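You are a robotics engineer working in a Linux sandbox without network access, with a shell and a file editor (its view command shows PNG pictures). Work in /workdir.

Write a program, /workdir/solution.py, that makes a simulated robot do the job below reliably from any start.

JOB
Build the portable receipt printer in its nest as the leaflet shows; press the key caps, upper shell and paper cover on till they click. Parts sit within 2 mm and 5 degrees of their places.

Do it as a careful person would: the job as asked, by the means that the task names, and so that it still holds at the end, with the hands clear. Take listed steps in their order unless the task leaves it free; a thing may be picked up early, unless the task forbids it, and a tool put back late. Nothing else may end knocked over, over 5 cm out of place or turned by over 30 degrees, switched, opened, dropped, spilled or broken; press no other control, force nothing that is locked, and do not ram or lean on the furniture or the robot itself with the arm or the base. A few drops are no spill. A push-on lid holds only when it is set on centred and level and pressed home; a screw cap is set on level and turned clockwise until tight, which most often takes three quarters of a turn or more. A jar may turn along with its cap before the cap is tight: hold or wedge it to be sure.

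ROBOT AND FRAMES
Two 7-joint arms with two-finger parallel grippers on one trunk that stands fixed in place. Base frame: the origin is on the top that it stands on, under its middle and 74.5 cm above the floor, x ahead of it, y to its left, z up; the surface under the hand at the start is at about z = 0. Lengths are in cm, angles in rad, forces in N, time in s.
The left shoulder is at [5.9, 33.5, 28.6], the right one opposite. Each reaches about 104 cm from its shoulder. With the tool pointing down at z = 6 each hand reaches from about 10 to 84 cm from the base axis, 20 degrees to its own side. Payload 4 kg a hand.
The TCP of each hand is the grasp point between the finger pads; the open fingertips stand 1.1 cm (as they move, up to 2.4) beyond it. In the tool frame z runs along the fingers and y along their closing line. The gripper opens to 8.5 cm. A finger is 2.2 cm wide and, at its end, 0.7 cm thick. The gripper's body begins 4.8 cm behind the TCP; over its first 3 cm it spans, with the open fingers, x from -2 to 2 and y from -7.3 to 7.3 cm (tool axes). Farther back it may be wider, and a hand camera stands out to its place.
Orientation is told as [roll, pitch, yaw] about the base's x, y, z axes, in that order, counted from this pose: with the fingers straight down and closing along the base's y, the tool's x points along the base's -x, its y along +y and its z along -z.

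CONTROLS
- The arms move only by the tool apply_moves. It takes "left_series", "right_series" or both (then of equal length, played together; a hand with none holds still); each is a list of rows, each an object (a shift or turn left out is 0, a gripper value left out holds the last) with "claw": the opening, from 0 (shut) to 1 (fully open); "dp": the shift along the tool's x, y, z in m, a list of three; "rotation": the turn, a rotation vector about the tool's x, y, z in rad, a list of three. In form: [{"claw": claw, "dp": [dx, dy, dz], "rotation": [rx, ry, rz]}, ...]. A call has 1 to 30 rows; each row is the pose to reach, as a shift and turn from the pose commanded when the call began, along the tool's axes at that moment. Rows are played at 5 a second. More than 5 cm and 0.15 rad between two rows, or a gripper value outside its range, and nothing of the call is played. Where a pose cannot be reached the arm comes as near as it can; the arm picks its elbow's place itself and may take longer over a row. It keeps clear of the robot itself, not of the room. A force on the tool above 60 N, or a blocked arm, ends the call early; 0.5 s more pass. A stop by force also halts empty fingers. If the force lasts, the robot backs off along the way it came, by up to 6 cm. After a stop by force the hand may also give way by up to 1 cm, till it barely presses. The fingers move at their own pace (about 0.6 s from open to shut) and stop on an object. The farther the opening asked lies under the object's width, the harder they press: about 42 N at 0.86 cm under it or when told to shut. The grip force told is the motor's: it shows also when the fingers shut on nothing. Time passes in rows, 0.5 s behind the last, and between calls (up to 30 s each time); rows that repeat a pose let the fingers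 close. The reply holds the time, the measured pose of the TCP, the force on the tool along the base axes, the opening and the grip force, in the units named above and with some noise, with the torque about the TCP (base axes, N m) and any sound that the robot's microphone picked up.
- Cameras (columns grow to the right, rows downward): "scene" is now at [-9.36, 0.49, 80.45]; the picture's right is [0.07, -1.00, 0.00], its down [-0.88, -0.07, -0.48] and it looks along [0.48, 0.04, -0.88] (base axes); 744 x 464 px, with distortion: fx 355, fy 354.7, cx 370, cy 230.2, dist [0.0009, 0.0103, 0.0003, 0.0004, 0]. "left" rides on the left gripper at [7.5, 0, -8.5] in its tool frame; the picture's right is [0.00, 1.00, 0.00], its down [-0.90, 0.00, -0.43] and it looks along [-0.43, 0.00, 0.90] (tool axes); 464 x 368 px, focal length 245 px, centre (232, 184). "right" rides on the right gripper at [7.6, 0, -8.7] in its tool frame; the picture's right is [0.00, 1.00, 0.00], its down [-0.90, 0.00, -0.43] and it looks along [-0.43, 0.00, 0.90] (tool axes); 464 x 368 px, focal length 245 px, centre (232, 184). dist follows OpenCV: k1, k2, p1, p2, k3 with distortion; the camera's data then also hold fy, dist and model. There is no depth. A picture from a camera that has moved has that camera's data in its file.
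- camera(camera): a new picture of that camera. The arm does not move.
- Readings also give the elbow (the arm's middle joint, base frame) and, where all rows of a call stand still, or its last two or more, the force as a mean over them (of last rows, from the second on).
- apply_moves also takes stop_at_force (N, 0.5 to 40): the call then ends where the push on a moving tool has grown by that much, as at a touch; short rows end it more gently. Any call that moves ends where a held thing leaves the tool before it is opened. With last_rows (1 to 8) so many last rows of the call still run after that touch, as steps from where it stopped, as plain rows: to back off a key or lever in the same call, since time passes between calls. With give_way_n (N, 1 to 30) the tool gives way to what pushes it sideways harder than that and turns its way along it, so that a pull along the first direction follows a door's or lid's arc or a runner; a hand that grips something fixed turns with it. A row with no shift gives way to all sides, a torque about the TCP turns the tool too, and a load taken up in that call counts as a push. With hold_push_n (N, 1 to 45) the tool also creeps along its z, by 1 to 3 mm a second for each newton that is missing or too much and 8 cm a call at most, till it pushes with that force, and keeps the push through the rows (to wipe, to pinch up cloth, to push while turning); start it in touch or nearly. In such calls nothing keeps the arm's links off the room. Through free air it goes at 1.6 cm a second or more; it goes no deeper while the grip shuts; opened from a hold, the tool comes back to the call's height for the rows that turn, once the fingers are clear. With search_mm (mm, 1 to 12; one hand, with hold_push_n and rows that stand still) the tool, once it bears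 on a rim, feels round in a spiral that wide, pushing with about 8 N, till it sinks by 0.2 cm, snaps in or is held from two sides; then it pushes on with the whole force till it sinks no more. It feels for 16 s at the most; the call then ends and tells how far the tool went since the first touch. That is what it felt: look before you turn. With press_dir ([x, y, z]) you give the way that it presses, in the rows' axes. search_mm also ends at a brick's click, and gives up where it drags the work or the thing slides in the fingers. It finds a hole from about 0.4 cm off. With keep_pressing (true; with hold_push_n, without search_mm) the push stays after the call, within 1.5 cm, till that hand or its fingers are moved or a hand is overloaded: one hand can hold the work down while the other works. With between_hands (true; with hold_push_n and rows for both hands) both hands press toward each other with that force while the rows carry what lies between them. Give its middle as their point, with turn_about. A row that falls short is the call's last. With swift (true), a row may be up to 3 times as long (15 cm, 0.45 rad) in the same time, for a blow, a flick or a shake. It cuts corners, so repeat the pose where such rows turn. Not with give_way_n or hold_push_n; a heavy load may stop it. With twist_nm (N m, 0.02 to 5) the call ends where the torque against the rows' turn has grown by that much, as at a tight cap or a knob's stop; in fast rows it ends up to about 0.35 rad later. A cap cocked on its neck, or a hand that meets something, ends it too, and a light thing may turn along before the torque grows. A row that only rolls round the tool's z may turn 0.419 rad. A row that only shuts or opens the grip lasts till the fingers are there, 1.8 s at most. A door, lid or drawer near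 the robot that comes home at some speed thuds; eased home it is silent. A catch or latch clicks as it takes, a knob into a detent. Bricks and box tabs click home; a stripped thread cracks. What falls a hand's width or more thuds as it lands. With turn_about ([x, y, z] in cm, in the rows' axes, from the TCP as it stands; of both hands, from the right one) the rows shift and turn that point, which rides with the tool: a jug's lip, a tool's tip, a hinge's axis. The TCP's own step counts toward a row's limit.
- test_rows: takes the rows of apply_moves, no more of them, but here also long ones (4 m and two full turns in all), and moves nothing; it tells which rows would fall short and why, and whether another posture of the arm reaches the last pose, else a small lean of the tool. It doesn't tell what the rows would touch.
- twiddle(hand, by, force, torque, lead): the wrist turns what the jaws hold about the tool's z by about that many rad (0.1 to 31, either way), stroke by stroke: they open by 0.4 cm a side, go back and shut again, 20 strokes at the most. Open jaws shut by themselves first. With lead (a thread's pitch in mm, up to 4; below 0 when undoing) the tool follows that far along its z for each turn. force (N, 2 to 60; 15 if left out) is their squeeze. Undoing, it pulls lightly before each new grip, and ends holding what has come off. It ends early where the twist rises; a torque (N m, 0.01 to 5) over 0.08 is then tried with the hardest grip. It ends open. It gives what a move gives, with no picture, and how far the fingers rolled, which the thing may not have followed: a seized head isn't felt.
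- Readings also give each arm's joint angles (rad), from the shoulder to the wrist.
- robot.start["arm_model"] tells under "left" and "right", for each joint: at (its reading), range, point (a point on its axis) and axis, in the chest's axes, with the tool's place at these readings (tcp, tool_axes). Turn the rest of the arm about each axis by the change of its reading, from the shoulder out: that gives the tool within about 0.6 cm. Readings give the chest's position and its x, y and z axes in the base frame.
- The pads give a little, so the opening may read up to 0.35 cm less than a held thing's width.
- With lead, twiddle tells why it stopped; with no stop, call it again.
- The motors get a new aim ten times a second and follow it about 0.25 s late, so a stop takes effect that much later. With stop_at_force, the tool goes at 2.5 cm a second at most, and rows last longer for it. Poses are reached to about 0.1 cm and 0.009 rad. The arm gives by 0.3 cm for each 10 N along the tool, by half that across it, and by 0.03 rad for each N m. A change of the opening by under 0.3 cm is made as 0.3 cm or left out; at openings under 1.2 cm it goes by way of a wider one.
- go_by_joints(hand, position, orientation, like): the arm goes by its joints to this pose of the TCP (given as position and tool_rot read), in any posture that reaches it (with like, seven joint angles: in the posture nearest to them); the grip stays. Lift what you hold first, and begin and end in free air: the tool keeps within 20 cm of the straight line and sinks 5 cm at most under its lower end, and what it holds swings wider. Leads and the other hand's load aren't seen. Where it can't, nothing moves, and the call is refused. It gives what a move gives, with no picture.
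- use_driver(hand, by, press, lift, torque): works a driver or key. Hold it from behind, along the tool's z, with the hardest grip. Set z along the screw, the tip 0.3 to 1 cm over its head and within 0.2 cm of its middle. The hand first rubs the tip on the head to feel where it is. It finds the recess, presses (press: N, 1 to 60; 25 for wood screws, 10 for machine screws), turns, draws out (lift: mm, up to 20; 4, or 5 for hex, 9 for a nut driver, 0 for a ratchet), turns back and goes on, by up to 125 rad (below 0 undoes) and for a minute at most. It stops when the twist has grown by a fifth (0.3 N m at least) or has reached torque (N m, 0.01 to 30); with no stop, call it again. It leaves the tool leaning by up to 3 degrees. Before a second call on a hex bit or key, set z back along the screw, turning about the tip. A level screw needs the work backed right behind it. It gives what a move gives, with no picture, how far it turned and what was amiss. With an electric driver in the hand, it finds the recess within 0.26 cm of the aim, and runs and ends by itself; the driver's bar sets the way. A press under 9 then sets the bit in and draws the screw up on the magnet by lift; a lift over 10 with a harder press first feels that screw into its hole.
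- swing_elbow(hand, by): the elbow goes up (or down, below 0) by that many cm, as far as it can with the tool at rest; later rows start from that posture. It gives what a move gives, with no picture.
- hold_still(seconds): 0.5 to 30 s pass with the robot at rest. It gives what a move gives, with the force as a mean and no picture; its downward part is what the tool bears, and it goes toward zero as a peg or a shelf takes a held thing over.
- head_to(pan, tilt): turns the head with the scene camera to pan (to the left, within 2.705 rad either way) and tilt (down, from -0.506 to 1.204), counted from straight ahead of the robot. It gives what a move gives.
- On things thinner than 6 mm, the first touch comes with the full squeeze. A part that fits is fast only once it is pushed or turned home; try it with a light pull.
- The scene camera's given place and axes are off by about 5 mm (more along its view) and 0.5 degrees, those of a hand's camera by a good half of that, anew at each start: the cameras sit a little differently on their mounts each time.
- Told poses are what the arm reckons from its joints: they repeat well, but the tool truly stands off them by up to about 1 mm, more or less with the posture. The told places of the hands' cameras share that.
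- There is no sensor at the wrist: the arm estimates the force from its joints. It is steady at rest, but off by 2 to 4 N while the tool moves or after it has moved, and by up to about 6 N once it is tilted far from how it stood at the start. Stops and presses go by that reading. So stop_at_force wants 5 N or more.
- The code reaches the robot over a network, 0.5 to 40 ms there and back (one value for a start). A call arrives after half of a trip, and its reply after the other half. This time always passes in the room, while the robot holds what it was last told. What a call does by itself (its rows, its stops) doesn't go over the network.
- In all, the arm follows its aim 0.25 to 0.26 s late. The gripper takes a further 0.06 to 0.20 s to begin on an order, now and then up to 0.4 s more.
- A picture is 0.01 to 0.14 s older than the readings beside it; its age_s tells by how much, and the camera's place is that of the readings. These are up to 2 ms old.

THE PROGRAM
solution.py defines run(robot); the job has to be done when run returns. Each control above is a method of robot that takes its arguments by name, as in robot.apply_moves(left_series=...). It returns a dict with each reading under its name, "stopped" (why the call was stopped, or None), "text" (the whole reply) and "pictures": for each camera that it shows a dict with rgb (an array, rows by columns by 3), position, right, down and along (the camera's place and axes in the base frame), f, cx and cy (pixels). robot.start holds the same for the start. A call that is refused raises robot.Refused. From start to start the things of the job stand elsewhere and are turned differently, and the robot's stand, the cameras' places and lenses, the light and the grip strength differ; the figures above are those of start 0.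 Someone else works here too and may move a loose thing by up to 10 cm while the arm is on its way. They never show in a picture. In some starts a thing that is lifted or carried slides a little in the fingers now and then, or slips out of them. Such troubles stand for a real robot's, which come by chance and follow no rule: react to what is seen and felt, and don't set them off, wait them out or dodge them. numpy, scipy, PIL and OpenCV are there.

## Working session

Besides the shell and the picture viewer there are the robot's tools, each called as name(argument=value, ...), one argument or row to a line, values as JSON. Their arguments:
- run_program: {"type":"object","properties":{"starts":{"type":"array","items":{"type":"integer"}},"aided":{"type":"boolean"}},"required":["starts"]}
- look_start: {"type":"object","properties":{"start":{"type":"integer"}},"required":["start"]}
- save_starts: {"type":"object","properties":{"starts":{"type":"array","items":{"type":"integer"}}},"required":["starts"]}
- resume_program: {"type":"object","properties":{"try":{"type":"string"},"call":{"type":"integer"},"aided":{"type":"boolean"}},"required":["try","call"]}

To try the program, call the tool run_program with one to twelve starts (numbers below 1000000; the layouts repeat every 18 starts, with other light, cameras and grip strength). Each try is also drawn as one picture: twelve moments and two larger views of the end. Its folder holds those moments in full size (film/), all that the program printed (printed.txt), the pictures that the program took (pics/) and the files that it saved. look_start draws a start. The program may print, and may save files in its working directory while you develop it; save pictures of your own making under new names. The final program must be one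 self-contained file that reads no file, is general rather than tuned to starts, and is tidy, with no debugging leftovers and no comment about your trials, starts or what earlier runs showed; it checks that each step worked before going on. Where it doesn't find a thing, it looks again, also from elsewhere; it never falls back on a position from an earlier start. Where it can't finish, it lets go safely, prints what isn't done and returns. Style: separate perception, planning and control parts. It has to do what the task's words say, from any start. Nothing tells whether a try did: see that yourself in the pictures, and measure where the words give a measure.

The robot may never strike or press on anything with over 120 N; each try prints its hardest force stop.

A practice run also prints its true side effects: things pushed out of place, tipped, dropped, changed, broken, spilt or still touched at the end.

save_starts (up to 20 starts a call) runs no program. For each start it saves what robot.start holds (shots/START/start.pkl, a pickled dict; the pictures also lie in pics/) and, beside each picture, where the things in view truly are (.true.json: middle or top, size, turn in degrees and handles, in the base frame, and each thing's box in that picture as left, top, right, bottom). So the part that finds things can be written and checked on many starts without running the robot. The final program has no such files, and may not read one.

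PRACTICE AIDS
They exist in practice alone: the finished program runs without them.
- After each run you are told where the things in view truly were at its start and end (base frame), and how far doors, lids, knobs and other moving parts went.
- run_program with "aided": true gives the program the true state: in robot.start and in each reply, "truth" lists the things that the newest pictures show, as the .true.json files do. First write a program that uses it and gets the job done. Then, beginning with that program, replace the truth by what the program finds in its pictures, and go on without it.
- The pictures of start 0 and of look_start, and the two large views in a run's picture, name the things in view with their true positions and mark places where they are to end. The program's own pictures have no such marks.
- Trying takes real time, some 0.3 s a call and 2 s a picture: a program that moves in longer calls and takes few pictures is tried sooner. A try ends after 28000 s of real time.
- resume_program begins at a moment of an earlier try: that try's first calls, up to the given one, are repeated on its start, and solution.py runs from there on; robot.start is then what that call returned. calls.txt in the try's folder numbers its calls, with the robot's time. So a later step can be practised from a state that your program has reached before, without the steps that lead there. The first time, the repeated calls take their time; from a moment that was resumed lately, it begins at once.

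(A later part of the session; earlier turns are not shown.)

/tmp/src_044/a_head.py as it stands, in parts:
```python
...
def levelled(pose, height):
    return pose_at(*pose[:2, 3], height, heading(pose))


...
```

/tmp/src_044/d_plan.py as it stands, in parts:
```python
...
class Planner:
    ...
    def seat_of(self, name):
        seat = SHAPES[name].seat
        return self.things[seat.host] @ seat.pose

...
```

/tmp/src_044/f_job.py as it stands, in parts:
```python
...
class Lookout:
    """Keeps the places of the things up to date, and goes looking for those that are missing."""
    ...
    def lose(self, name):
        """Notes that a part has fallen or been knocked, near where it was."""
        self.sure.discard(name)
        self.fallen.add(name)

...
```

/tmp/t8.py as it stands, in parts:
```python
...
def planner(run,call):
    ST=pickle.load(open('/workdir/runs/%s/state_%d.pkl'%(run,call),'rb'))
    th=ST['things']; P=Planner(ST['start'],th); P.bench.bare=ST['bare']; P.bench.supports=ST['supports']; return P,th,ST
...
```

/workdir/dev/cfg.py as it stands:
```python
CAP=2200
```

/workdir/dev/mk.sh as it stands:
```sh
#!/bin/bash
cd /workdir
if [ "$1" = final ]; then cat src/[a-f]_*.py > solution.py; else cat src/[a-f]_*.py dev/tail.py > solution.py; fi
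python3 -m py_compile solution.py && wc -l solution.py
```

```bash
cd /workdir; sed -n 50,140p runs/045_start361/calls.txt | awk '{printf "%s:%s:%s  ", $1,$2,substr($4,1,6)}'; echo; ls runs/045_start361/pics | grep png | tr '\n' ' '; cat dev/sheet.py | head -30
```

```text
50:116.4:apply_  51:116.4:camera  52:116.6:test_r  53:121.2:apply_  54:121.2:camera  55:127.5:apply_  56:127.6:camera  57:129.7:apply_  58:130.9:apply_  59:132.4:apply_  60:132.6:test_r  61:137.2:apply_  62:137.2:camera  63:140.2:apply_  64:142.9:apply_  65:145.4:apply_  66:145.4:camera  67:146.3:test_r  68:151.8:apply_  69:151.9:camera  70:153.4:test_r  71:156.6:apply_  72:156.6:camera  73:167.0:apply_  74:167.0:camera  75:168.7:apply_  76:170.0:apply_  77:171.8:apply_  78:172.1:test_r  79:175.2:apply_  80:177.4:apply_  81:178.8:apply_  82:179.0:test_r  83:183.7:apply_  84:183.8:camera  85:194.1:test_r  86:195.7:apply_  87:195.7:camera  88:195.8:test_r  89:199.0:apply_  90:199.0:camera  91:199.2:test_r  92:203.2:apply_  93:203.2:camera  94:226.8:test_r  95:228.3:apply_  96:228.4:camera  97:228.5:test_r  98:231.7:apply_  99:231.7:camera  100:231.9:test_r  101:235.8:apply_  102:235.8:camera  103:265.9:test_r  104:266.8:apply_  105:268.2:apply_  106:269.7:apply_  107:271.1:apply_  108:272.6:apply_  109:273.2:test_r  110:275.1:apply_  111:277.1:apply_  112:278.3:apply_  113:280.8:apply_  114:281.1:test_r  115:282.4:apply_  116:282.4:camera  117:283.8:test_r  118:287.8:apply_  119:287.8:camera  120:288.5:test_r  121:292.4:apply_  122:292.4:camera  123:315.9:test_r  124:317.4:apply_  125:317.4:camera  126:317.6:test_r  127:320.7:apply_  128:320.8:camera  129:320.9:test_r  130:324.1:apply_  131:324.1:camera  132:354.1:test_r  133:355.9:apply_  134:357.4:apply_  135:359.7:apply_  136:361.1:apply_  137:362.6:apply_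  138:363.3:test_r  139:364.9:apply_  140:366.6:apply_  
000_left.png 000_right.png 000_scene.png 006_left.png 010_left.png 013_left.png 019_right.png 023_right.png 026_right.png 033_right.png 037_right.png 041_left.png 044_left.png 048_right.png 051_right.png 055_right.png 063_right.png 067_right.png 069_right.png 077_right.png 082_right.png 085_right.png 089_right.png 092_right.png 103_right.png 107_right.png 110_right.png 113_right.png 117_right.png 120_right.png 123_right.png 139_right.png 142_right.png 145_right.png 149_right.png 152_right.png 155_right.png 171_right.png 174_right.png 176_right.png 182_right.png 187_right.png 190_right.png 193_right.png 197_right.png 200_right.png 202_scene.png 205_right.png 209_right.png 212_right.png 215_right.png 219_right.png 222_right.png 225_right.png 228_right.png 232_left.png 237_right.png 240_right.png 243_left.png 247_left.png 250_right.png 253_left.png 256_left.png 260_right.png 263_right.png 266_left.png 269_left.png 273_left.png 278_right.png 283_right.png 289_left.png 292_right.png 295_left.png 301_right.png 304_left.png 309_right.png 314_left.png 318_right.png 321_right.png 326_left.png 331_left.png 334_left.png 340_left.png 342_scene.png 345_left.png 348_left.png 351_left.png 355_left.png 358_left.png 361_left.png 364_left.png 367_left.png 370_left.png 374_left.png 381_left.png 384_left.png 388_right.png 391_right.png 396_right.png 399_left.png 402_left.png 408_right.png 413_left.png 416_right.png 419_left.png 422_left.png 426_left.png 429_left.png 432_right.png 435_left.png 440_left.png 446_left.png 449_left.png 454_left.png 457_left.png 464_right.png import pickle,sys,numpy as np,cv2
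from PIL import Image,ImageDraw
def proj(pic,X):
    d=np.array(X,float)-pic['position']; z=d@pic['along']
    return np.stack([pic['cx']+pic['f']*(d@pic['right'])/z,pic['cy']+pic['f']*(d@pic['down'])/z],-1),z
def sheet(v,idx,half,size,cols,out='/tmp/m0.png',gamma=1.0):
    W=Image.new('RGB',(size*cols,size*((len(idx)+cols-1)//cols)))
    for k,i in enumerate(idx):
        p=v[i]; (u,w),z=proj(p,p['T']['centre']); h=half*p['f']/z
        im=(255*(p['rgb']/255.)**gamma).astype(np.uint8)
        im=Image.fromarray(im).crop((int(u-h),int(w-h),int(u+h),int(w+h))).resize((size,size),Image.BICUBIC)
        ImageDraw.Draw(im).text((4,4),str(i),fill=(255,255,0))
        W.paste(im,((k%cols)*size,(k//cols)*size))
    W.save(out)
if __name__=='__main__':
    v=pickle.load(open(sys.argv[1],'rb')); sheet(v,eval(sys.argv[2]),float(sys.argv[3]),int(sys.argv[4]),int(sys.argv[5]),gamma=float(sys.argv[6]) if len(sys.argv)>6 else 1)
```

View /workdir/runs/045_start361/film.png

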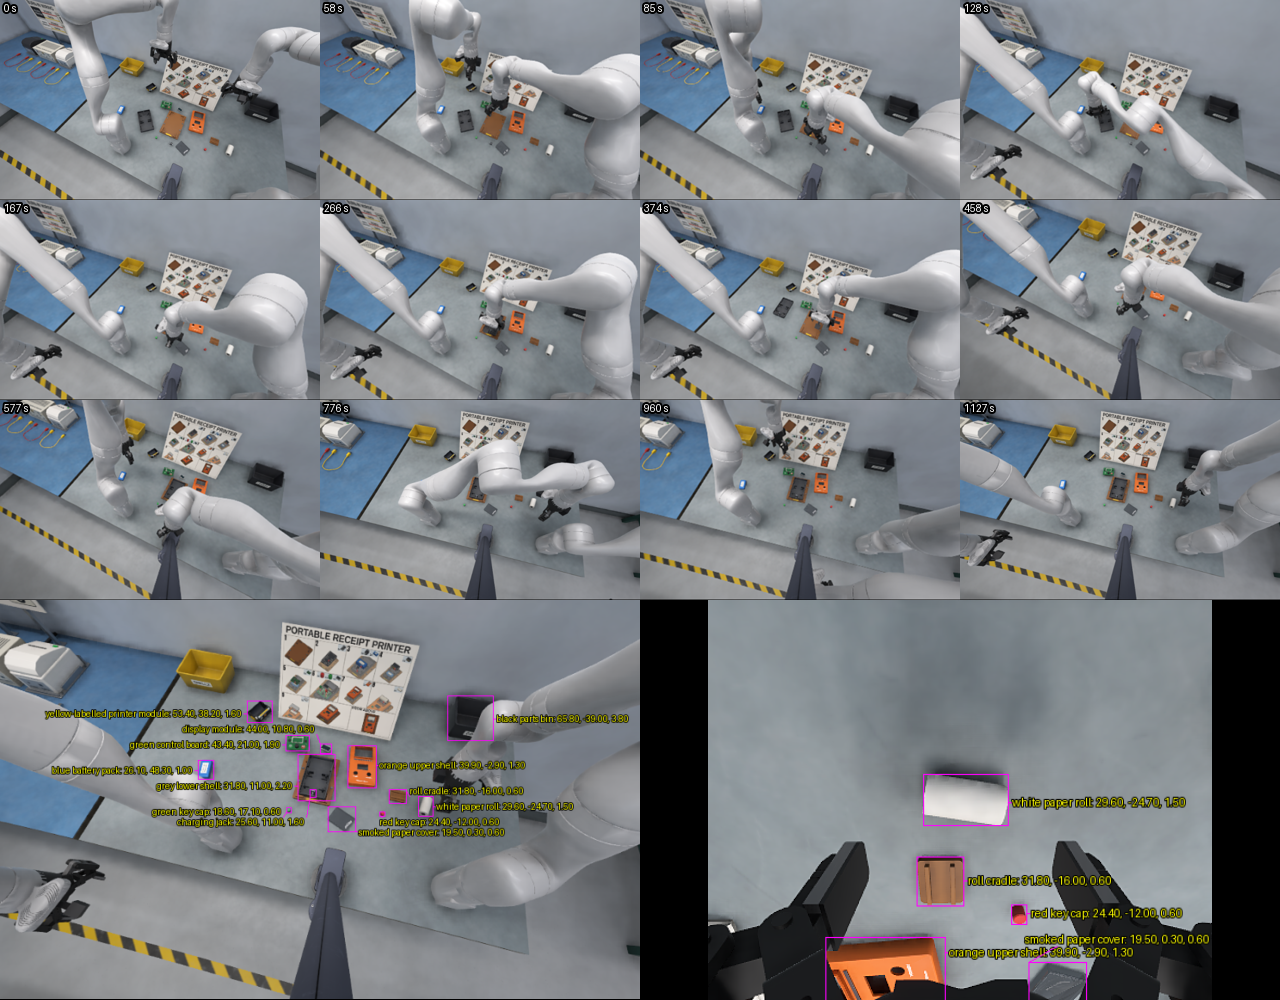

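```bash
cd /workdir; cat > /tmp/grid.py <<'E'
import sys, glob
from PIL import Image, ImageDraw
d=sys.argv[1]; ns=sys.argv[2].split(','); cols=int(sys.argv[3]); s=float(sys.argv[4])
W,H=int(464*s),int(368*s)
o=Image.new('RGB',(W*cols,H*((len(ns)+cols-1)//cols)))
for i,n in enumerate(ns):
    m=Image.open(glob.glob('%s/pics/%03d_*.png'%(d,int(n)))[0]).convert('RGB').resize((W,H),Image.LANCZOS)
    ImageDraw.Draw(m).text((4,4),n,fill=(255,255,0)); o.paste(m,((i%cols)*W,(i//cols)*H))
o.save(sys.argv[5])
E
python3 /tmp/grid.py runs/045_start361 51,55,63,67,69,77,82,85,89,92,103,107,110,113,117,120 4 0.9 /tmp/g1.png; python3 /tmp/grid.py runs/045_start361 123,139,142,145,149,152,155,171,174,176,182,187,190,193,197,200 4 0.9 /tmp/g2.png; sed -n 140,200p runs/045_start361/calls.txt | awk '{printf "%s:%s:%s  ", $1,$2,substr($4,1,6)}'; grep -n camera runs/045_start361/calls.txt | head -50 | awk '{printf "%s(%s) ", $1,$2}'
```

```text
140:366.6:apply_  141:368.8:apply_  142:371.3:apply_  143:371.5:test_r  144:373.7:apply_  145:373.7:camera  146:374.0:test_r  147:376.0:apply_  148:376.0:camera  149:382.3:apply_  150:382.3:camera  151:384.1:apply_  152:385.4:apply_  153:387.2:apply_  154:387.3:test_r  155:388.8:apply_  156:388.8:camera  157:391.7:apply_  158:394.4:apply_  159:397.0:apply_  160:397.0:camera  161:398.0:test_r  162:399.6:apply_  163:399.6:camera  164:408.0:test_r  165:411.9:apply_  166:411.9:camera  167:416.3:test_r  168:418.0:apply_  169:418.1:camera  170:422.0:test_r  171:423.4:apply_  172:423.4:camera  173:432.1:head_t  174:432.1:camera  175:450.7:test_r  176:451.8:apply_  177:451.8:camera  178:457.5:test_r  179:458.6:apply_  180:458.7:camera  181:466.4:test_r  182:469.1:apply_  183:469.1:camera  184:477.9:test_r  185:480.0:apply_  186:480.1:camera  187:484.9:test_r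  188:486.4:apply_  189:486.4:camera  190:489.9:test_r  191:491.8:apply_  192:491.8:camera  193:496.5:test_r  194:498.0:apply_  195:498.1:camera  196:502.2:test_r  197:504.5:apply_  198:504.6:camera  199:510.1:test_r  200:515.6:apply_  5:5(36.1) 8:8(40.3) 11:11(43.6) 16:16(54.6) 19:19(57.9) 22:22(61.2) 27:27(72.5) 30:30(78.3) 33:33(85.4) 36:36(88.8) 39:39(94.5) 42:42(97.3) 45:45(101.2) 51:51(116.4) 54:54(121.2) 56:56(127.6) 62:62(137.2) 66:66(145.4) 69:69(151.9) 72:72(156.6) 74:74(167.0) 84:84(183.8) 87:87(195.7) 90:90(199.0) 93:93(203.2) 96:96(228.4) 99:99(231.7) 102:102(235.8) 116:116(282.4) 119:119(287.8) 122:122(292.4) 125:125(317.4) 128:128(320.8) 131:131(324.1) 145:145(373.7) 148:148(376.0) 150:150(382.3) 156:156(388.8) 160:160(397.0) 163:163(399.6) 166:166(411.9) 169:169(418.1) 172:172(423.4) 174:174(432.1) 177:177(451.8) 180:180(458.7) 183:183(469.1) 186:186(480.1) 189:189(486.4) 192:192(491.8) 
```

View /tmp/g1.png

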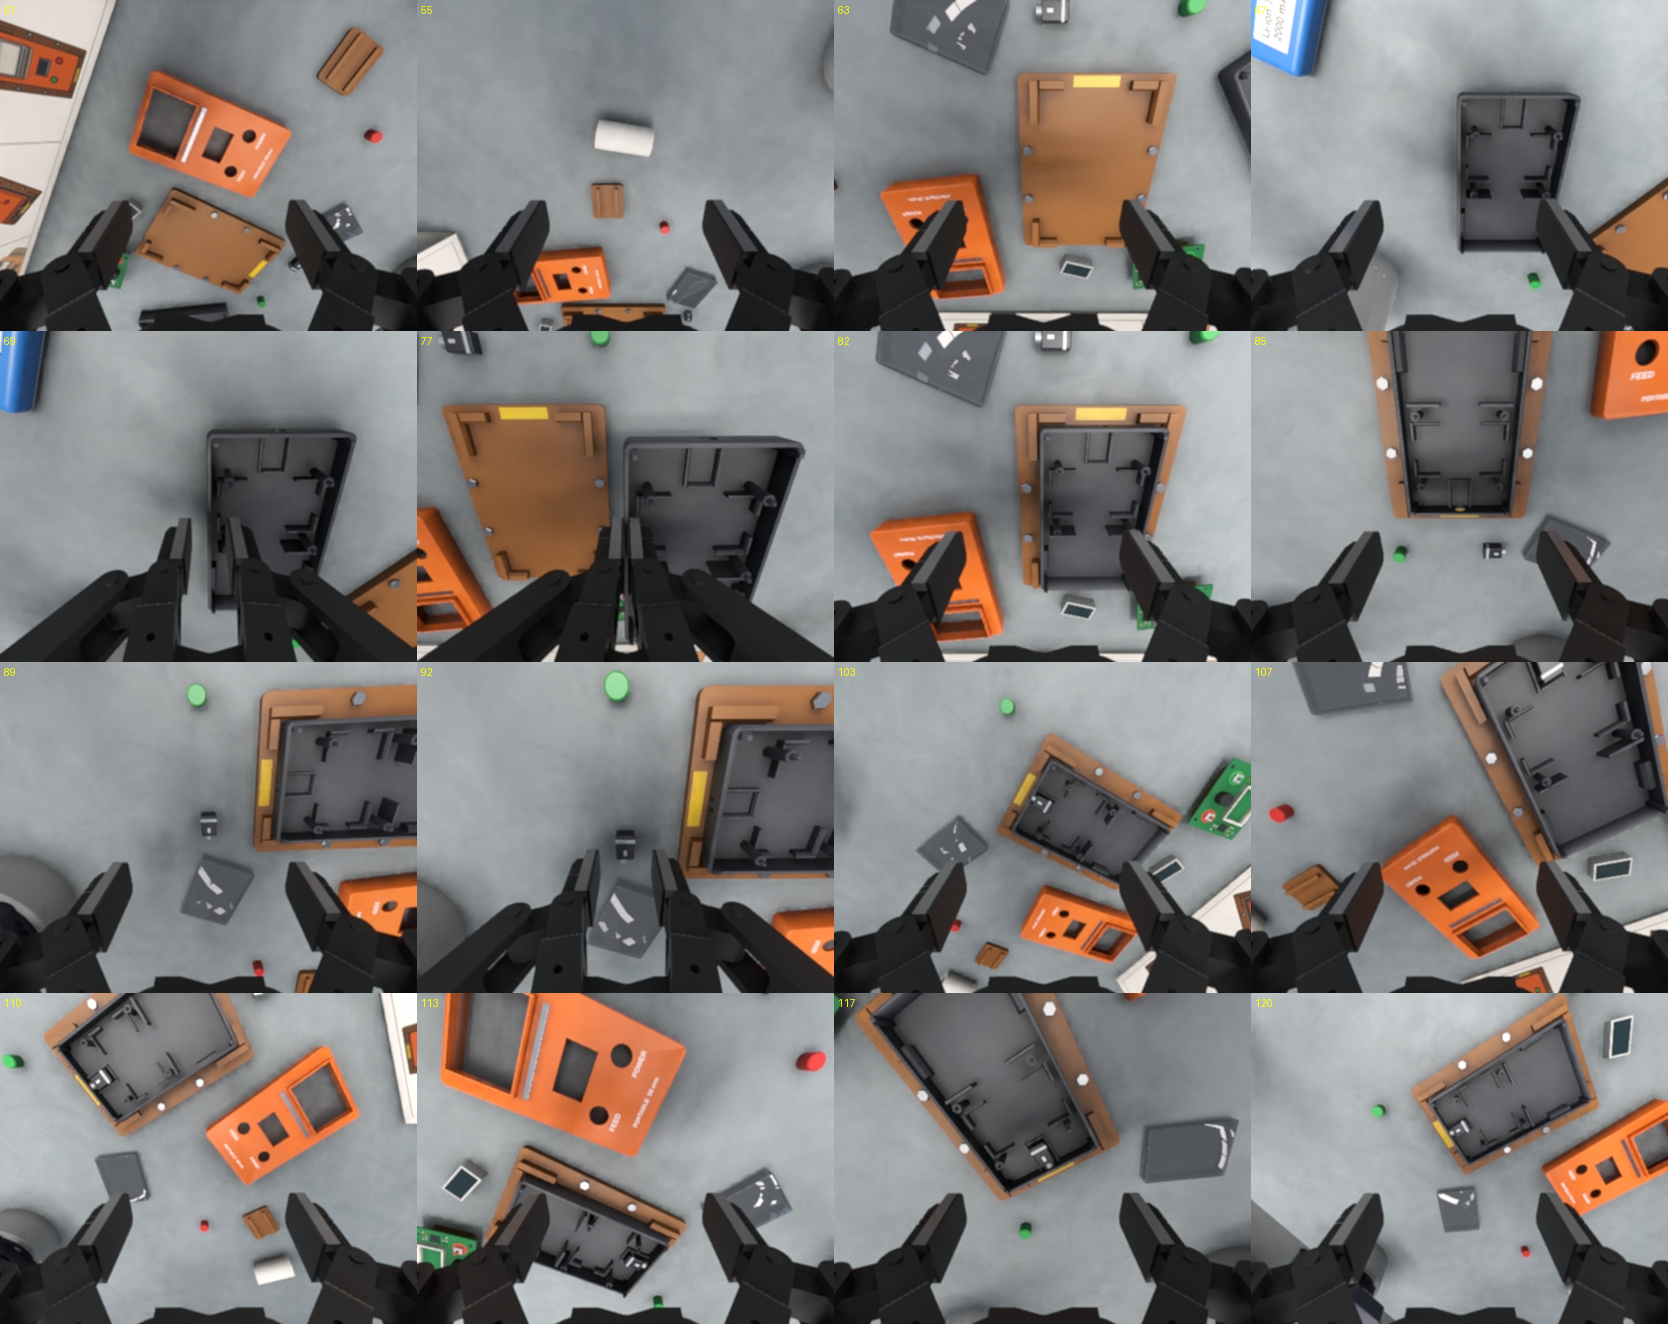

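View /tmp/g2.png

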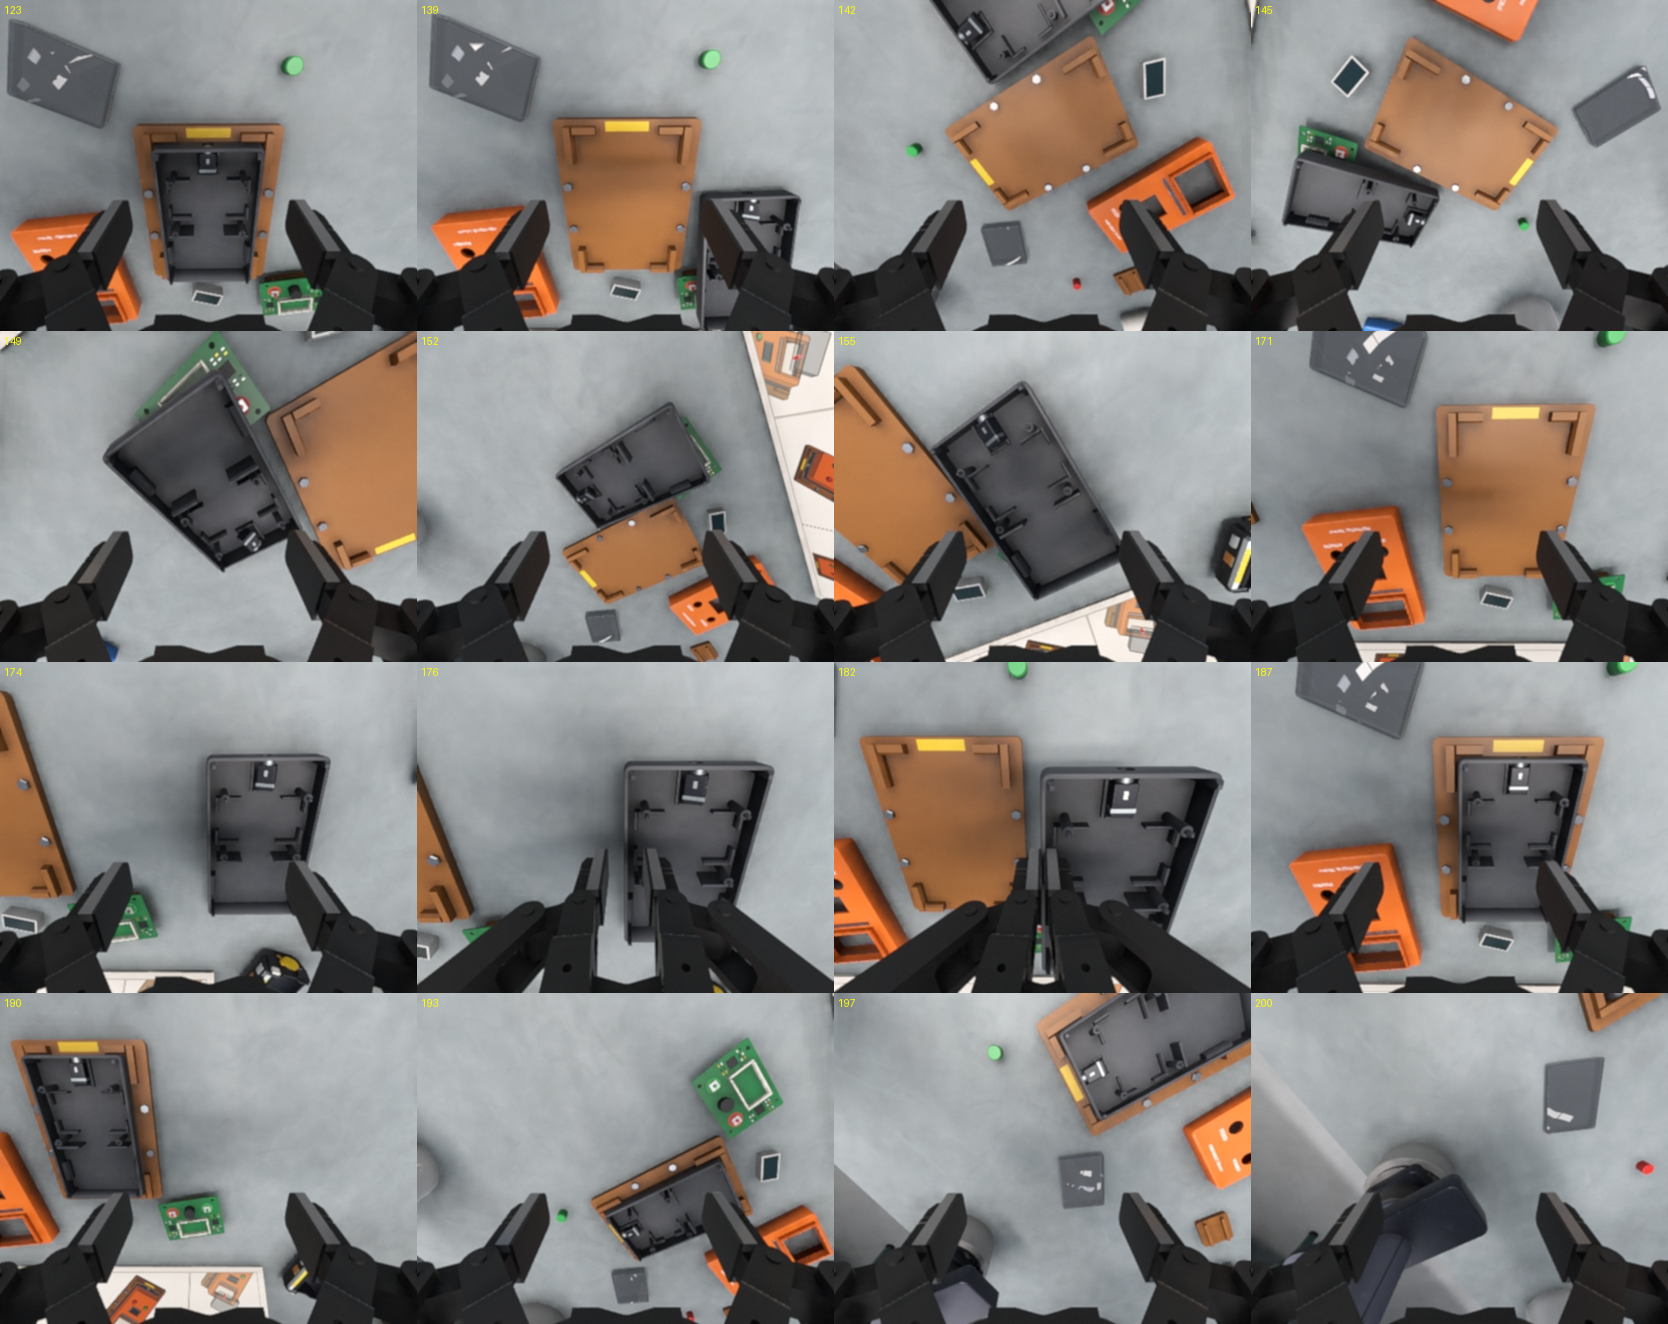

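```bash
cd /workdir; echo "CAP=300" > dev/cfg.py; bash dev/mk.sh; grep -n "def seat_near" -A16 src/d_plan.py; grep -n "def any_pose" -A50 src/c_see.py; grep -n "def direct" -B32 -A25 src/d_plan.py
```

```text
2443 solution.py
281:    def seat_near(self, name):
282-        """The pose in its seat that a part is at, but for what pictures can't tell apart; None if it is elsewhere."""
283-        for turn in SHAPES[name].turns:
284-            shift, angle = offset(SHAPES[name], self.seat_of(name) @ turn, self.things[name])
285-            if shift < 0.3 and angle < 0.08:
286-                return self.seat_of(name) @ turn
287-
288-    def seatings(self, name):
289-        """For each hold with which a hand can seat the part: the plans that lack only the pick. Upright holds if possible."""
290-        found = []
291-        for tilts in ((0.0,), (0.2, -0.2, 0.35, -0.35)):
292-            for side, (cost, grip, hold) in product(SIDES, self.holds(name, tilts, True)):
293-                puts = self.stands(name, raised(self.seat_of(name), grip.release), side, grip, hold, (0.5,), -0.1)
294-                found += [[Plan(cost + put[0], side, grip, hold, None, None, put[1], True) for put in puts[:8]]] if puts else []
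295-            if any(plans[0].cost < 5 for plans in found):
296-                break
297-        return found
496:def any_pose(views, shape, point, reach, top, others):
497-    """Fits a thing near a point that may lie on any side, aslant, and on other things that are up to `top` high."""
498-    compares = [Likeness(view, shape, pose_at(*point[:2], top / 2)) for view in views]
499-    step, dice = max(0.25, shape.radius / 9), np.random.default_rng(0)
500-
501-    def edge_scores(pose, shifts, slack):
502-        return np.mean([c.edge_scores(pose, shifts, c.view.slopes(int(slack / c.pixel + 0.5))) for c in compares], axis=0)
503-
504-    def colour_scores(pose, shifts=np.zeros((1, 3))):
505-        return np.mean([c.colour_scores(pose, shifts) for c in compares], axis=0)
506-
507-    def best_shift(pose, reach):
508-        """The pose at the best place within reach and at any height, with its score."""
509-        pose, offsets = raised(pose, -shape.bottom(pose)), np.arange(-reach, reach + step, step)
510-        shifts = np.array(list(product(offsets, offsets, np.arange(-step, top + step, 1.5 * step))))
511-        scores = edge_scores(pose, shifts, 0.7 * step)
512-        best = np.argsort(-scores)[:40]
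513-        scores = scores[best] * np.sqrt(0.1 + colour_scores(pose, shifts[best]))
514-        return scores.max(), shifted(pose, shifts[best[scores.argmax()]])
515-
516-    def moved(pose, twist):
517-        frame = pose_at(*placed(pose, shape.middle))
518-        return twisted(frame, twist) @ inverse(frame) @ pose
519-
520-    def refined(pose):
521-        """The fit that a rough pose leads to, with its score."""
522-        for scale in (1.0, 0.5, 0.25):
523-            twists = dice.normal(size=(1500, 6)) * scale * np.array([*[step] * 3, *[0.05 + 0.4 / shape.radius] * 2, 0.12])
524-            pose = moved(pose, twists[np.argsort(-edge_scores(pose, twists, 0.5 * scale * step))[:15]].mean(0))
525-        pose, quality, count = fit(views[0], shape, pose, others, ASKEW, pose @ pose_at(*shape.middle), more_views=views[1:])
526-        quality *= min(1.0, 0.6 + 2 * colour_scores(pose)[0]) * (count + 4) / (count + 12) * (0.9 if pose[2, 2] < -0.5 else 1.0)
527-        return quality * edge_scores(pose, np.zeros((1, 3)), 0.04)[0], Fit(pose, quality, count)
528-
529-    def best_of(finds, count):
530-        return [find for _, find in sorted(finds, key=first, reverse=True)[:count]]
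531-
532-    level = [best_shift(pose_at(*point[:2], 0, yaw) @ shifted(lie, -placed(lie, shape.middle)), reach)
533-             for lie, yaw in product(shape.lies, np.arange(0, 2 * PI, PI / 12))
534-             if is_toppled(lie) or yaw < (2 * PI / shape.fold if shape.fold else 0.1)]
535-    fits = [refined(pose) for pose in best_of(level, 7)]
536-    if best_of(fits, 1)[0].quality < 0.72:
537-        slants = [slant * np.array([0, 0, 0, np.cos(way), np.sin(way), 0])
538-                  for slant, count in ((0.3, 6), (0.6, 12), (0.9, 12)) for way in np.arange(count) * 2 * PI / count]
539-        aslant = [best_shift(moved(pose, slant), 3 * step) for pose, slant in product(best_of(level, 5), slants)]
540-        fits += [refined(pose) for pose in best_of(aslant, 8)]
541-    found = best_of(fits, 1)[0]
542-    return found._replace(pose=right_way_up(views, shape, found.pose)) if shape.marked else found
543-
544-
545-def calibrate(views, shape, guess, swing, others):
546-    """How a hand camera truly sits (a twist from its told pose) and where the thing lies, from several views of it."""
278-        seat = SHAPES[name].seat
279-        return self.things[seat.host] @ seat.pose
280-
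281-    def seat_near(self, name):
282-        """The pose in its seat that a part is at, but for what pictures can't tell apart; None if it is elsewhere."""
283-        for turn in SHAPES[name].turns:
284-            shift, angle = offset(SHAPES[name], self.seat_of(name) @ turn, self.things[name])
285-            if shift < 0.3 and angle < 0.08:
286-                return self.seat_of(name) @ turn
287-
288-    def seatings(self, name):
289-        """For each hold with which a hand can seat the part: the plans that lack only the pick. Upright holds if possible."""
290-        found = []
291-        for tilts in ((0.0,), (0.2, -0.2, 0.35, -0.35)):
292-            for side, (cost, grip, hold) in product(SIDES, self.holds(name, tilts, True)):
293-                puts = self.stands(name, raised(self.seat_of(name), grip.release), side, grip, hold, (0.5,), -0.1)
294-                found += [[Plan(cost + put[0], side, grip, hold, None, None, put[1], True) for put in puts[:8]]] if puts else []
295-            if any(plans[0].cost < 5 for plans in found):
296-                break
297-        return found
298-
299-    def picks(self, name, pose, side, grip, hold):
300-        """Where the tool can take a part. Inside the printer the fingers have little room."""
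301-        widest = min(grip.width + 1.8, FULL_OPENING)
302-        found = self.stands(name, pose, side, grip, hold, (1.8, 1.0), 0.2, widest)
303-        if not found and np.linalg.norm(pose[:2, 3] - self.things["nest"][:2, 3]) < 9:
304-            return self.stands(name, pose, side, grip, hold, (0.6,), -0.2, widest)
305-        return found
306-
307-    def swing(self, side, tool, other_tool):
308-        return abs(self.limbs[side].polar(tool)[3] - self.limbs[side].polar(other_tool)[3])
309-
310:    def direct(self, name, pose, seatings):
311-        """Plans that take the part from `pose` straight to its seat."""
312-        plans = []
313-        for puts in seatings:
314-            side, grip, hold = puts[0][1:4]
315-            for (cost, part, opening), put in product(self.picks(name, pose, side, grip, hold)[:12], puts):
316-                cost += put.cost + 0.15 * self.swing(side, part @ hold, put.goal @ hold)
317-                plans.append(put._replace(cost=cost, opening=opening, pick=part @ hold))
318-        return plans
319-
320-    def free_spots(self, name, room):
321-        """Places on the bare bench that may have room for the part and the fingers; roomy ones near the nest first."""
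322-        nest, shape = self.things["nest"][:3, 3], SHAPES[name]
323-        points = np.c_[pixel_grid((-42, -42), (43, 43), 3).reshape(-1, 2) + nest[:2], np.zeros(29 ** 2)]
324-        spheres = np.c_[points, np.full(len(points), shape.radius)][:, None]
325-        body = np.concatenate([TRUNK, *(limb.column for limb in self.limbs.values())])
326-        apart = np.minimum(self.room_gaps(spheres + [0, 0, 0, 6]), mutual_gaps(spheres, body) - 5)
327-        gaps = np.minimum(room(points) - shape.radius, apart)
328-        possible = np.minimum(room(points) - shape.half[:2].min(), apart) > 1.2
329-        nearest = np.min([np.linalg.norm(points - limb.shoulder * [1, 1, 0], axis=1) for limb in self.limbs.values()], axis=0)
330-        spots, wanted = [], 10 if len(shape.lies) > 1 else 5     # standing a toppled part up takes more room
331-        for k in np.argsort(shortfall(gaps, wanted, 60) + np.linalg.norm(points - nest, axis=1) + 20 * (nearest < 27)):
332-            if possible[k] and all(np.linalg.norm(points[k] - spot) > 6 for spot in spots):
333-                spots.append(points[k])
334-        return spots[:10]
335-
```

run_program(
  starts=[361],
  aided=true,
)

```text
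start 361: the program ran to its end; ended at 301 s after 168 calls; force stops 0; side effects: none; picture: runs/046_start361/film.png
truly, at the start (base frame, cm): grey lower shell middle [26.1, 28.8, 1.4], turned 129.0 degrees; blue battery pack middle [26.1, 48.3, 1.0], turned 12.0 degrees; charging jack middle [19.1, 7.5, 0.6], turned -90.0 degrees; yellow-labelled printer module middle [53.4, 38.2, 1.6], turned 156.0 degrees; green control board middle [43.4, 20.9, 1.9], turned -80.0 degrees; display module middle [44.0, 10.8, 0.6], turned -108.0 degrees; white paper roll middle [29.6, -24.7, 1.5], turned -10.0 degrees; green key cap middle [18.6, 17.1, 0.6], turned 8.0 degrees; red key cap middle [24.4, -12.0, 0.6], turned 125.0 degrees; orange upper shell middle [39.9, -2.9, 1.3], turned -83.0 degrees; smoked paper cover middle [19.5, 0.3, 0.6], turned -113.0 degrees; roll cradle middle [31.8, -16.0, 0.6], turned -90.0 degrees; leaflet middle [62.9, 10.0, 13.3], turned -91.0 degrees; board rest middle [43.4, 20.9, 0.7], turned -80.0 degrees; black parts bin middle [65.8, -39.0, 3.8], turned -90.0 degrees
truly, at the end (base frame, cm): grey lower shell middle [31.8, 11.0, 2.2], turned -90.0 degrees; blue battery pack middle [29.6, 11.1, 2.0], turned -90.0 degrees; charging jack middle [25.8, 11.1, 1.6], turned -180.0 degrees; yellow-labelled printer module middle [36.2, 11.1, 2.7], turned 90.0 degrees; green control board middle [29.8, 11.1, 3.6], turned -90.0 degrees; display module middle [44.0, 10.8, 0.6], turned -108.0 degrees; white paper roll middle [29.6, -24.7, 1.5], turned -10.0 degrees; green key cap middle [18.6, 17.1, 0.6], turned 8.0 degrees; red key cap middle [28.3, 8.9, 4.2], turned 80.0 degrees; orange upper shell middle [39.9,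 -2.9, 1.3], turned -83.0 degrees; smoked paper cover middle [19.5, 0.3, 0.6], turned -113.0 degrees; board rest middle [43.4, 20.9, 0.7], turned -80.0 degrees; leaflet middle [62.9, 10.0, 13.3], turned -91.0 degrees
```

```bash
cd /workdir; awk '/^==== jack/,/^==== battery/' runs/046_start361/log.txt | cut -c1-200; ls runs/046_start361/*.pkl; cat > dev/p_lost.py <<'E'
_sv = Lookout.survey
def survey(self):
    _sv(self)
    self.things['jack'] = levelled(self.planner.seat_of('jack'), 0.0); self.lose('jack')
Lookout.survey = survey
E
S=$(awk '/^==== jack/{print $NF}' runs/046_start361/log.txt); cp runs/046_start361/state_$S.pkl dev/state_361.pkl
printf "CAP=330\nRESUME='/workdir/dev/state_361.pkl'\nPATCH='/workdir/dev/p_lost.py'\nCALL=81\nSTOP='battery'\n" > dev/cfg.py; bash dev/mk.sh
```

```text
==== jack at call 66
next_part jack
approach jack 
  [68] 150.1 r n25  [26.09, 11.02, 10.03] yaw -3.13 F [-1.5, -0.7, 0.1] o 8.51 j 1.6 0.7 0.7 -0.6  
  [69] picture right #18
      fit nest q0.79 n207 [0.04 0.05 0.  ] [ 0.1  0.  -0.1]  | guess 
      fit lower shell q0.82 n141 [ 0.   -0.01 -0.  ] [ 0. -0. -0.] vs truth [-0.04 -0.05 -0.26] 0.3 | guess [-0.03 -0.05 -0.26] 0.3
review 
      fit lower shell q0.82 n141 [ 0.   -0.    0.01] [ 0.4 -0.   0. ] vs truth [-0.05 -0.06 -0.25] 0.3 | guess [-0.04 -0.05 -0.26] 0.3
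  [71] 154.0 r n13  [19.01, 7.82, 8.99] yaw -1.62 F [-0.3, -1.0, 0.2] o 8.51 j 1.5 0.6 0.3 0.5  
  [72] picture right #19
      best jack q0.66 n15 [19.02  7.38  0.  ] vs truth [-0.08 -0.12 -0.02] 0.6
      best jack q0.66 n15 [19.02  7.38  0.  ] vs truth [-0.08 -0.12 -0.02] 0.2
      fit jack q0.68 n15 [-0.03  0.01  0.  ] [-0.  -0.   2.9] vs truth [-0.08 -0.12 -0.02] 0.2 | guess [-0.09 -0.15 -0.02] -2.8
      fit green cap q0.62 n12 [ 0.05  0.05 -0.  ] [-0. -0. -0.] vs truth [-0.1  -0.04 -0.01] 0.0 | guess [-0.15 -0.09 -0.01] 0.0
      fit cover q0.82 n24 [-0.1   0.08 -0.  ] [0.  0.  0.5] vs truth [-0.05 -0.14 -0.02] 0.3 | guess [ 0.06 -0.08 -0.02] -0.2
take jack right cost 3.1 grip [-0.45  0.    0.55  1.57  1.3 ] open 3.1 tilt 0.00 final True
  [73] 158.7 r n4  [18.99, 7.8, 5.39] yaw -1.57 F [-1.6, -0.6, -0.8] o 3.12 j 1.5 0.6 0.3 0.6  
  [74] picture right #20
      fit jack q0.68 n15 [ 0.    0.03 -0.  ] [-0.  -0.  -0.2] vs truth [-0.05 -0.12 -0.02] 0.0 | guess [-0.08 -0.12 -0.02] 0.2
  [75] 160.3 r n5 stop_=8 [19.02, 7.8, 2.91] yaw -1.57 F [-0.5, -0.1, -0.2] o 3.12 j 1.4 0.7 0.2 0.6  
  [76] 161.7 r n2  [19.01, 7.8, 2.91] yaw -1.57 F [-0.8, -0.5, -0.4] o 1.31 j 1.4 0.7 0.2 0.6  
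  [77] 163.2 r n5  [18.96, 7.82, 9.57] yaw -1.57 F [-0.9, -0.4, -0.6] o 1.31 j 1.5 0.6 0.3 0.5  
insert jack right cost 3.1 grip [-0.45  0.    0.55  1.57  1.3 ] open 3.1 tilt 0.00 final True
  [79] 166.5 r n13  [20.13, 10.88, 9.49] yaw -3.14 F [-0.2, -0.5, -0.6] o 1.31 j 1.7 0.7 0.7 -0.7  
  [80] 168.6 r n8  [26.14, 10.97, 4.95] yaw -3.13 F [-0.6, -1.0, -0.4] o 1.31 j 1.6 0.8 0.7 -0.6  
  [81] 170.9 r n9 stop_=6 [26.16, 11.0, 3.92] yaw -3.13 F [-0.5, -0.4, 0.5] o 1.31 j 1.5 0.8 0.6 -0.6 stopped in row 9 (right hand): FORCE 
      lowered True [ 0.   -0.08  0.03] [ 0.1 -0.  -0.1]
  [82] 173.3 r n6  [26.19, 10.97, 9.0] yaw -3.14 F [-0.5, -0.6, -1.2] o 8.51 j 1.6 0.7 0.7 -0.6  
  [83] picture right #21
      fit nest q0.80 n208 [-0.02  0.03  0.01] [-0.  -0.1  0.1]  | guess 
      fit jack q0.56 n14 [ 0.02 -0.05  0.01] [0. 0. 0.] vs truth [-0.05 -0.12  0.03] 0.4 | guess [-0.03 -0.17  0.01] 0.4
      confirmed jack True [ 0.02 -0.05  0.  ] [0. 0. 0.]
==== battery at call 83
runs/046_start361/state_102.pkl
runs/046_start361/state_120.pkl
runs/046_start361/state_138.pkl
runs/046_start361/state_157.pkl
runs/046_start361/state_45.pkl
runs/046_start361/state_66.pkl
runs/046_start361/state_83.pkl
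runs/046_start361/views.pkl
2443 solution.py
```

resume_program(
  try="045_start361",
  call=81,
  aided=true,
)

```text
start 361: the program ran to its end; ended at 234 s after 21 calls; force stops 0; side effects: none; picture: runs/047_start361/film.png
truly, at the start (base frame, cm): grey lower shell middle [26.1, 28.8, 1.4], turned 129.0 degrees; blue battery pack middle [26.1, 48.3, 1.0], turned 12.0 degrees; charging jack middle [19.1, 7.5, 0.6], turned -90.0 degrees; yellow-labelled printer module middle [53.4, 38.2, 1.6], turned 156.0 degrees; green control board middle [43.4, 20.9, 1.9], turned -80.0 degrees; display module middle [44.0, 10.8, 0.6], turned -108.0 degrees; white paper roll middle [29.6, -24.7, 1.5], turned -10.0 degrees; green key cap middle [18.6, 17.1, 0.6], turned 8.0 degrees; red key cap middle [24.4, -12.0, 0.6], turned 125.0 degrees; orange upper shell middle [39.9, -2.9, 1.3], turned -83.0 degrees; smoked paper cover middle [19.5, 0.3, 0.6], turned -113.0 degrees; roll cradle middle [31.8, -16.0, 0.6], turned -90.0 degrees; leaflet middle [62.9, 10.0, 13.3], turned -91.0 degrees; board rest middle [43.4, 20.9, 0.7], turned -80.0 degrees; black parts bin middle [65.8, -39.0, 3.8], turned -90.0 degrees
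truly, at the end (base frame, cm): grey lower shell middle [31.8, 11.0, 2.2], turned -90.0 degrees; blue battery pack middle [26.1, 48.3, 1.0], turned 12.0 degrees; charging jack middle [25.7, 10.9, 1.6], turned -180.0 degrees; yellow-labelled printer module middle [53.4, 38.2, 1.6], turned 156.0 degrees; green control board middle [43.4, 20.9, 1.9], turned -80.0 degrees; display module middle [44.0, 10.8, 0.6], turned -108.0 degrees; white paper roll middle [29.6, -24.7, 1.5], turned -10.0 degrees; green key cap middle [18.6, 17.1, 0.6], turned 8.0 degrees; red key cap middle [24.4, -12.0, 0.6], turned 125.0 degrees; orange upper shell middle [39.9, -2.9, 1.3], turned -83.0 degrees; smoked paper cover middle [19.5, 0.3, 0.6], turned -113.0 degrees; board rest middle [43.4, 20.9, 0.7], turned -80.0 degrees; roll cradle middle [31.8, -16.0, 0.6], turned -90.0 degrees; leaflet middle [62.9, 10.0, 13.3], turned -91.0 degrees
```

```bash
cd /workdir; cut -c1-200 runs/047_start361/log.txt; grep -n "^def fit" -A62 src/c_see.py; grep -n "^def offset" -A12 src/*.py
```

```text
==== jack at call 81
find jack
view_of [25.69 10.95  0.  ]
  [83] 183.9 r n17  [25.73, 10.95, 15.02] yaw -1.04 F [0.0, 0.1, -1.3] o 8.51 j 1.2 0.6 0.2 1.0  
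  [84] picture right #0
      best jack q0.21 n15 [32.44  1.34  0.  ] vs truth [ 6.74 -9.56 -1.02] -76.7
      best jack q0.27 n12 [25.78 10.6   0.  ] vs truth [ 0.08 -0.3  -1.02] 3.8
      fit green cap q0.75 n16 [0.01 0.01 0.  ] [ 0. -0.  0.] vs truth [-0.15 -0.08 -0.01] 0.0 | guess [-0.15 -0.09 -0.01] 0.0
examine jack  
  [86] 198.3 r n5  [32.64, 0.76, 9.53] yaw -0.52 F [-1.0, 0.5, -0.1] o 8.51 j 0.9 0.6 0.0 1.7  
  [87] picture right #1
  [89] 201.7 r n13  [32.64, 0.84, 16.99] yaw -2.10 F [-0.8, -1.2, -1.5] o 8.51 j 1.2 0.5 0.5 0.4  
  [90] picture right #2
  [92] 205.8 r n17  [32.61, 0.77, 9.54] yaw 2.09 F [-0.8, -0.4, -1.0] o 8.51 j 1.5 0.7 1.0 -1.3  
  [93] picture right #3
      ANY jack q0.21 n19 tilt 145 z 2.28 19s vs truth [  9.8 -11.8   0.2] -26.7
examine jack  
  [95] 226.4 r n5  [25.64, 11.0, 9.47] yaw 2.62 F [-0.1, -0.5, -0.1] o 8.51 j 1.6 0.8 0.8 -1.1  
  [96] picture right #4
  [98] 229.7 r n13  [25.78, 10.92, 16.97] yaw -2.09 F [0.0, 0.1, -1.1] o 8.51 j 1.4 0.6 0.5 0.1  
  [99] picture right #5
  [101] 233.9 r n17  [25.68, 10.94, 9.51] yaw 0.00 F [-2.0, 0.0, 0.1] o 8.51 j 1.1 0.7 -0.1 1.9  
  [102] picture right #6
      ANY jack q0.46 n47 tilt 2 z 1.08 29s vs truth [-0.08 -0.01  0.05] -1.3
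==== battery at call 102
END seated 2 clock 233.9 pics 7 cpu 64
430:def fit(view, shape, guess, others=(), sigma=ON_BENCH, frame=None, riders=(), more_views=()):
431-    """Fits the edges of a thing and of the riders that move with it.
432-
433-    `sigma` tells how far it may be off along the axes of `frame`, or else along level axes at its middle.
434-    """
435-    frame = pose_at(*placed(guess, shape.middle)) if frame is None else frame
436-    sigma = sigma * [1, 1, 1, 1, 1, max(1, 3 / shape.radius) if shape.fold else 1e-3]
437-
438-    def moved(twist):
439-        return [(body, twisted(frame, twist) @ inverse(frame) @ pose) for body, pose in [(shape, guess), *riders]]
440-
441-    edges = Edges([view, *more_views], moved(np.zeros(6)), others, 12)
442-    if edges.count < 4:
443-        return Fit(guess, 0.0, edges.count)
444-    jacobian = edges.jacobian(frame)
445-    _, sizes, directions = np.linalg.svd(jacobian * sigma / np.sqrt(edges.count), full_matrices=False)
446-    grids = [np.linspace(-1.6, 1.6, 2 * int(min(10, 3.2 * size)) + 1) * (3.2 * size >= 1) for size in sizes[:3]]
447-    trials = np.array(list(product(*grids))) @ directions[:3]
448-    twist = sigma * trials[np.argmax(edges.support(trials * sigma @ jacobian.T) - 0.01 * (trials ** 2).sum(1))]
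449-    for span in (3, 2, 2, 2):
450-        edges = Edges([view, *more_views], moved(twist), others, span)
451-        if edges.count < 4:
452-            return Fit(guess, 0.0, edges.count)
453-        offsets, found = edges.peaks()
454-        jacobian = edges.jacobian(twisted(frame, twist))
455-        step = robust_step(jacobian[found], offsets[found], twist, sigma)
456-        twist = twist + step
457-    agree = found & (np.abs(offsets - jacobian @ step) < 0.8)
458-    return Fit(moved(twist)[0][1], agree.sum() / (edges.count + 4), edges.count)
459-
460-
461-def offset(shape, a, b):
462-    """How far a thing's middle moves, and how far it turns, between two poses."""
463-    return np.linalg.norm(placed(a, shape.middle) - placed(b, shape.middle)), np.linalg.norm(twist_between(a, b)[3:])
464-
465-
466-def best_fit(view, shape, finds, others=(), sigma=ON_BENCH):
467-    """Fits the likeliest of the rough finds, at each height that the thing may lie at, and keeps the best."""
468-    fits = [Fit(np.eye(4), 0.0, 0)]
469-    for score, pose in [find for find in finds if find[0] > 0.6 * finds[0][0]][:4]:
470-        top = placed(pose, [0, 0, shape.top])
471-        for rest in shape.rests if pose[2, 3] in shape.rests else [pose[2, 3]]:
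472-            found = fit(view, shape, shifted(pose, (view.eye - top) / (view.eye - top)[2] * (rest - pose[2, 3])), others, sigma)
473-            score = Likeness(view, shape, found.pose).colour_scores(found.pose)[0]
474-            fits.append(found._replace(quality=found.quality * min(1.0, 0.6 + score) * (score > 0.05)))
475-    return max(fits, key=lambda found: found.quality)
476-
477-
478-ASKEW = np.array([0.12, 0.12, 0.12, 0.03, 0.03, 0.03])
479-
480-
481-def right_way_up(views, shape, pose):
482-    """The pose, turned over if the pictures show the thing's dark mark on its other face."""
483-    mark, middle, half = shape.centres[-1], shape.middle, shape.halves[-1]
484-    ways = np.array([(1, 0, 0), (-1, 0, 0), (0, 1, 0), (0, -1, 0)])
485-
486-    def shade(pose):
487-        """The mark's brightness as a share of its rim's; between that of a dark and a plain face where it is hidden."""
488-        outward = unit(pose[:3, :3] @ (mark - middle))
489-        values = [sample(view.rgb, view.project(placed(pose, mark + np.array([0.1 * ways, (shape.half + half) / 2 * ways]))))
490-                  .mean(-1).min(1) for view in views if outward @ unit(view.eye - pose[:3, 3]) > 0.2]
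491-        return min((inside / rim for inside, rim in values), default=0.8)
492-
src/c_see.py:461:def offset(shape, a, b):
src/c_see.py-462-    """How far a thing's middle moves, and how far it turns, between two poses."""
src/c_see.py-463-    return np.linalg.norm(placed(a, shape.middle) - placed(b, shape.middle)), np.linalg.norm(twist_between(a, b)[3:])
src/c_see.py-464-
src/c_see.py-465-
src/c_see.py-466-def best_fit(view, shape, finds, others=(), sigma=ON_BENCH):
src/c_see.py-467-    """Fits the likeliest of the rough finds, at each height that the thing may lie at, and keeps the best."""
src/c_see.py-468-    fits = [Fit(np.eye(4), 0.0, 0)]
src/c_see.py-469-    for score, pose in [find for find in finds if find[0] > 0.6 * finds[0][0]][:4]:
src/c_see.py-470-        top = placed(pose, [0, 0, shape.top])
src/c_see.py-471-        for rest in shape.rests if pose[2, 3] in shape.rests else [pose[2, 3]]:
src/c_see.py-472-            found = fit(view, shape, shifted(pose, (view.eye - top) / (view.eye - top)[2] * (rest - pose[2, 3])), others, sigma)
src/c_see.py-473-            score = Likeness(view, shape, found.pose).colour_scores(found.pose)[0]
```

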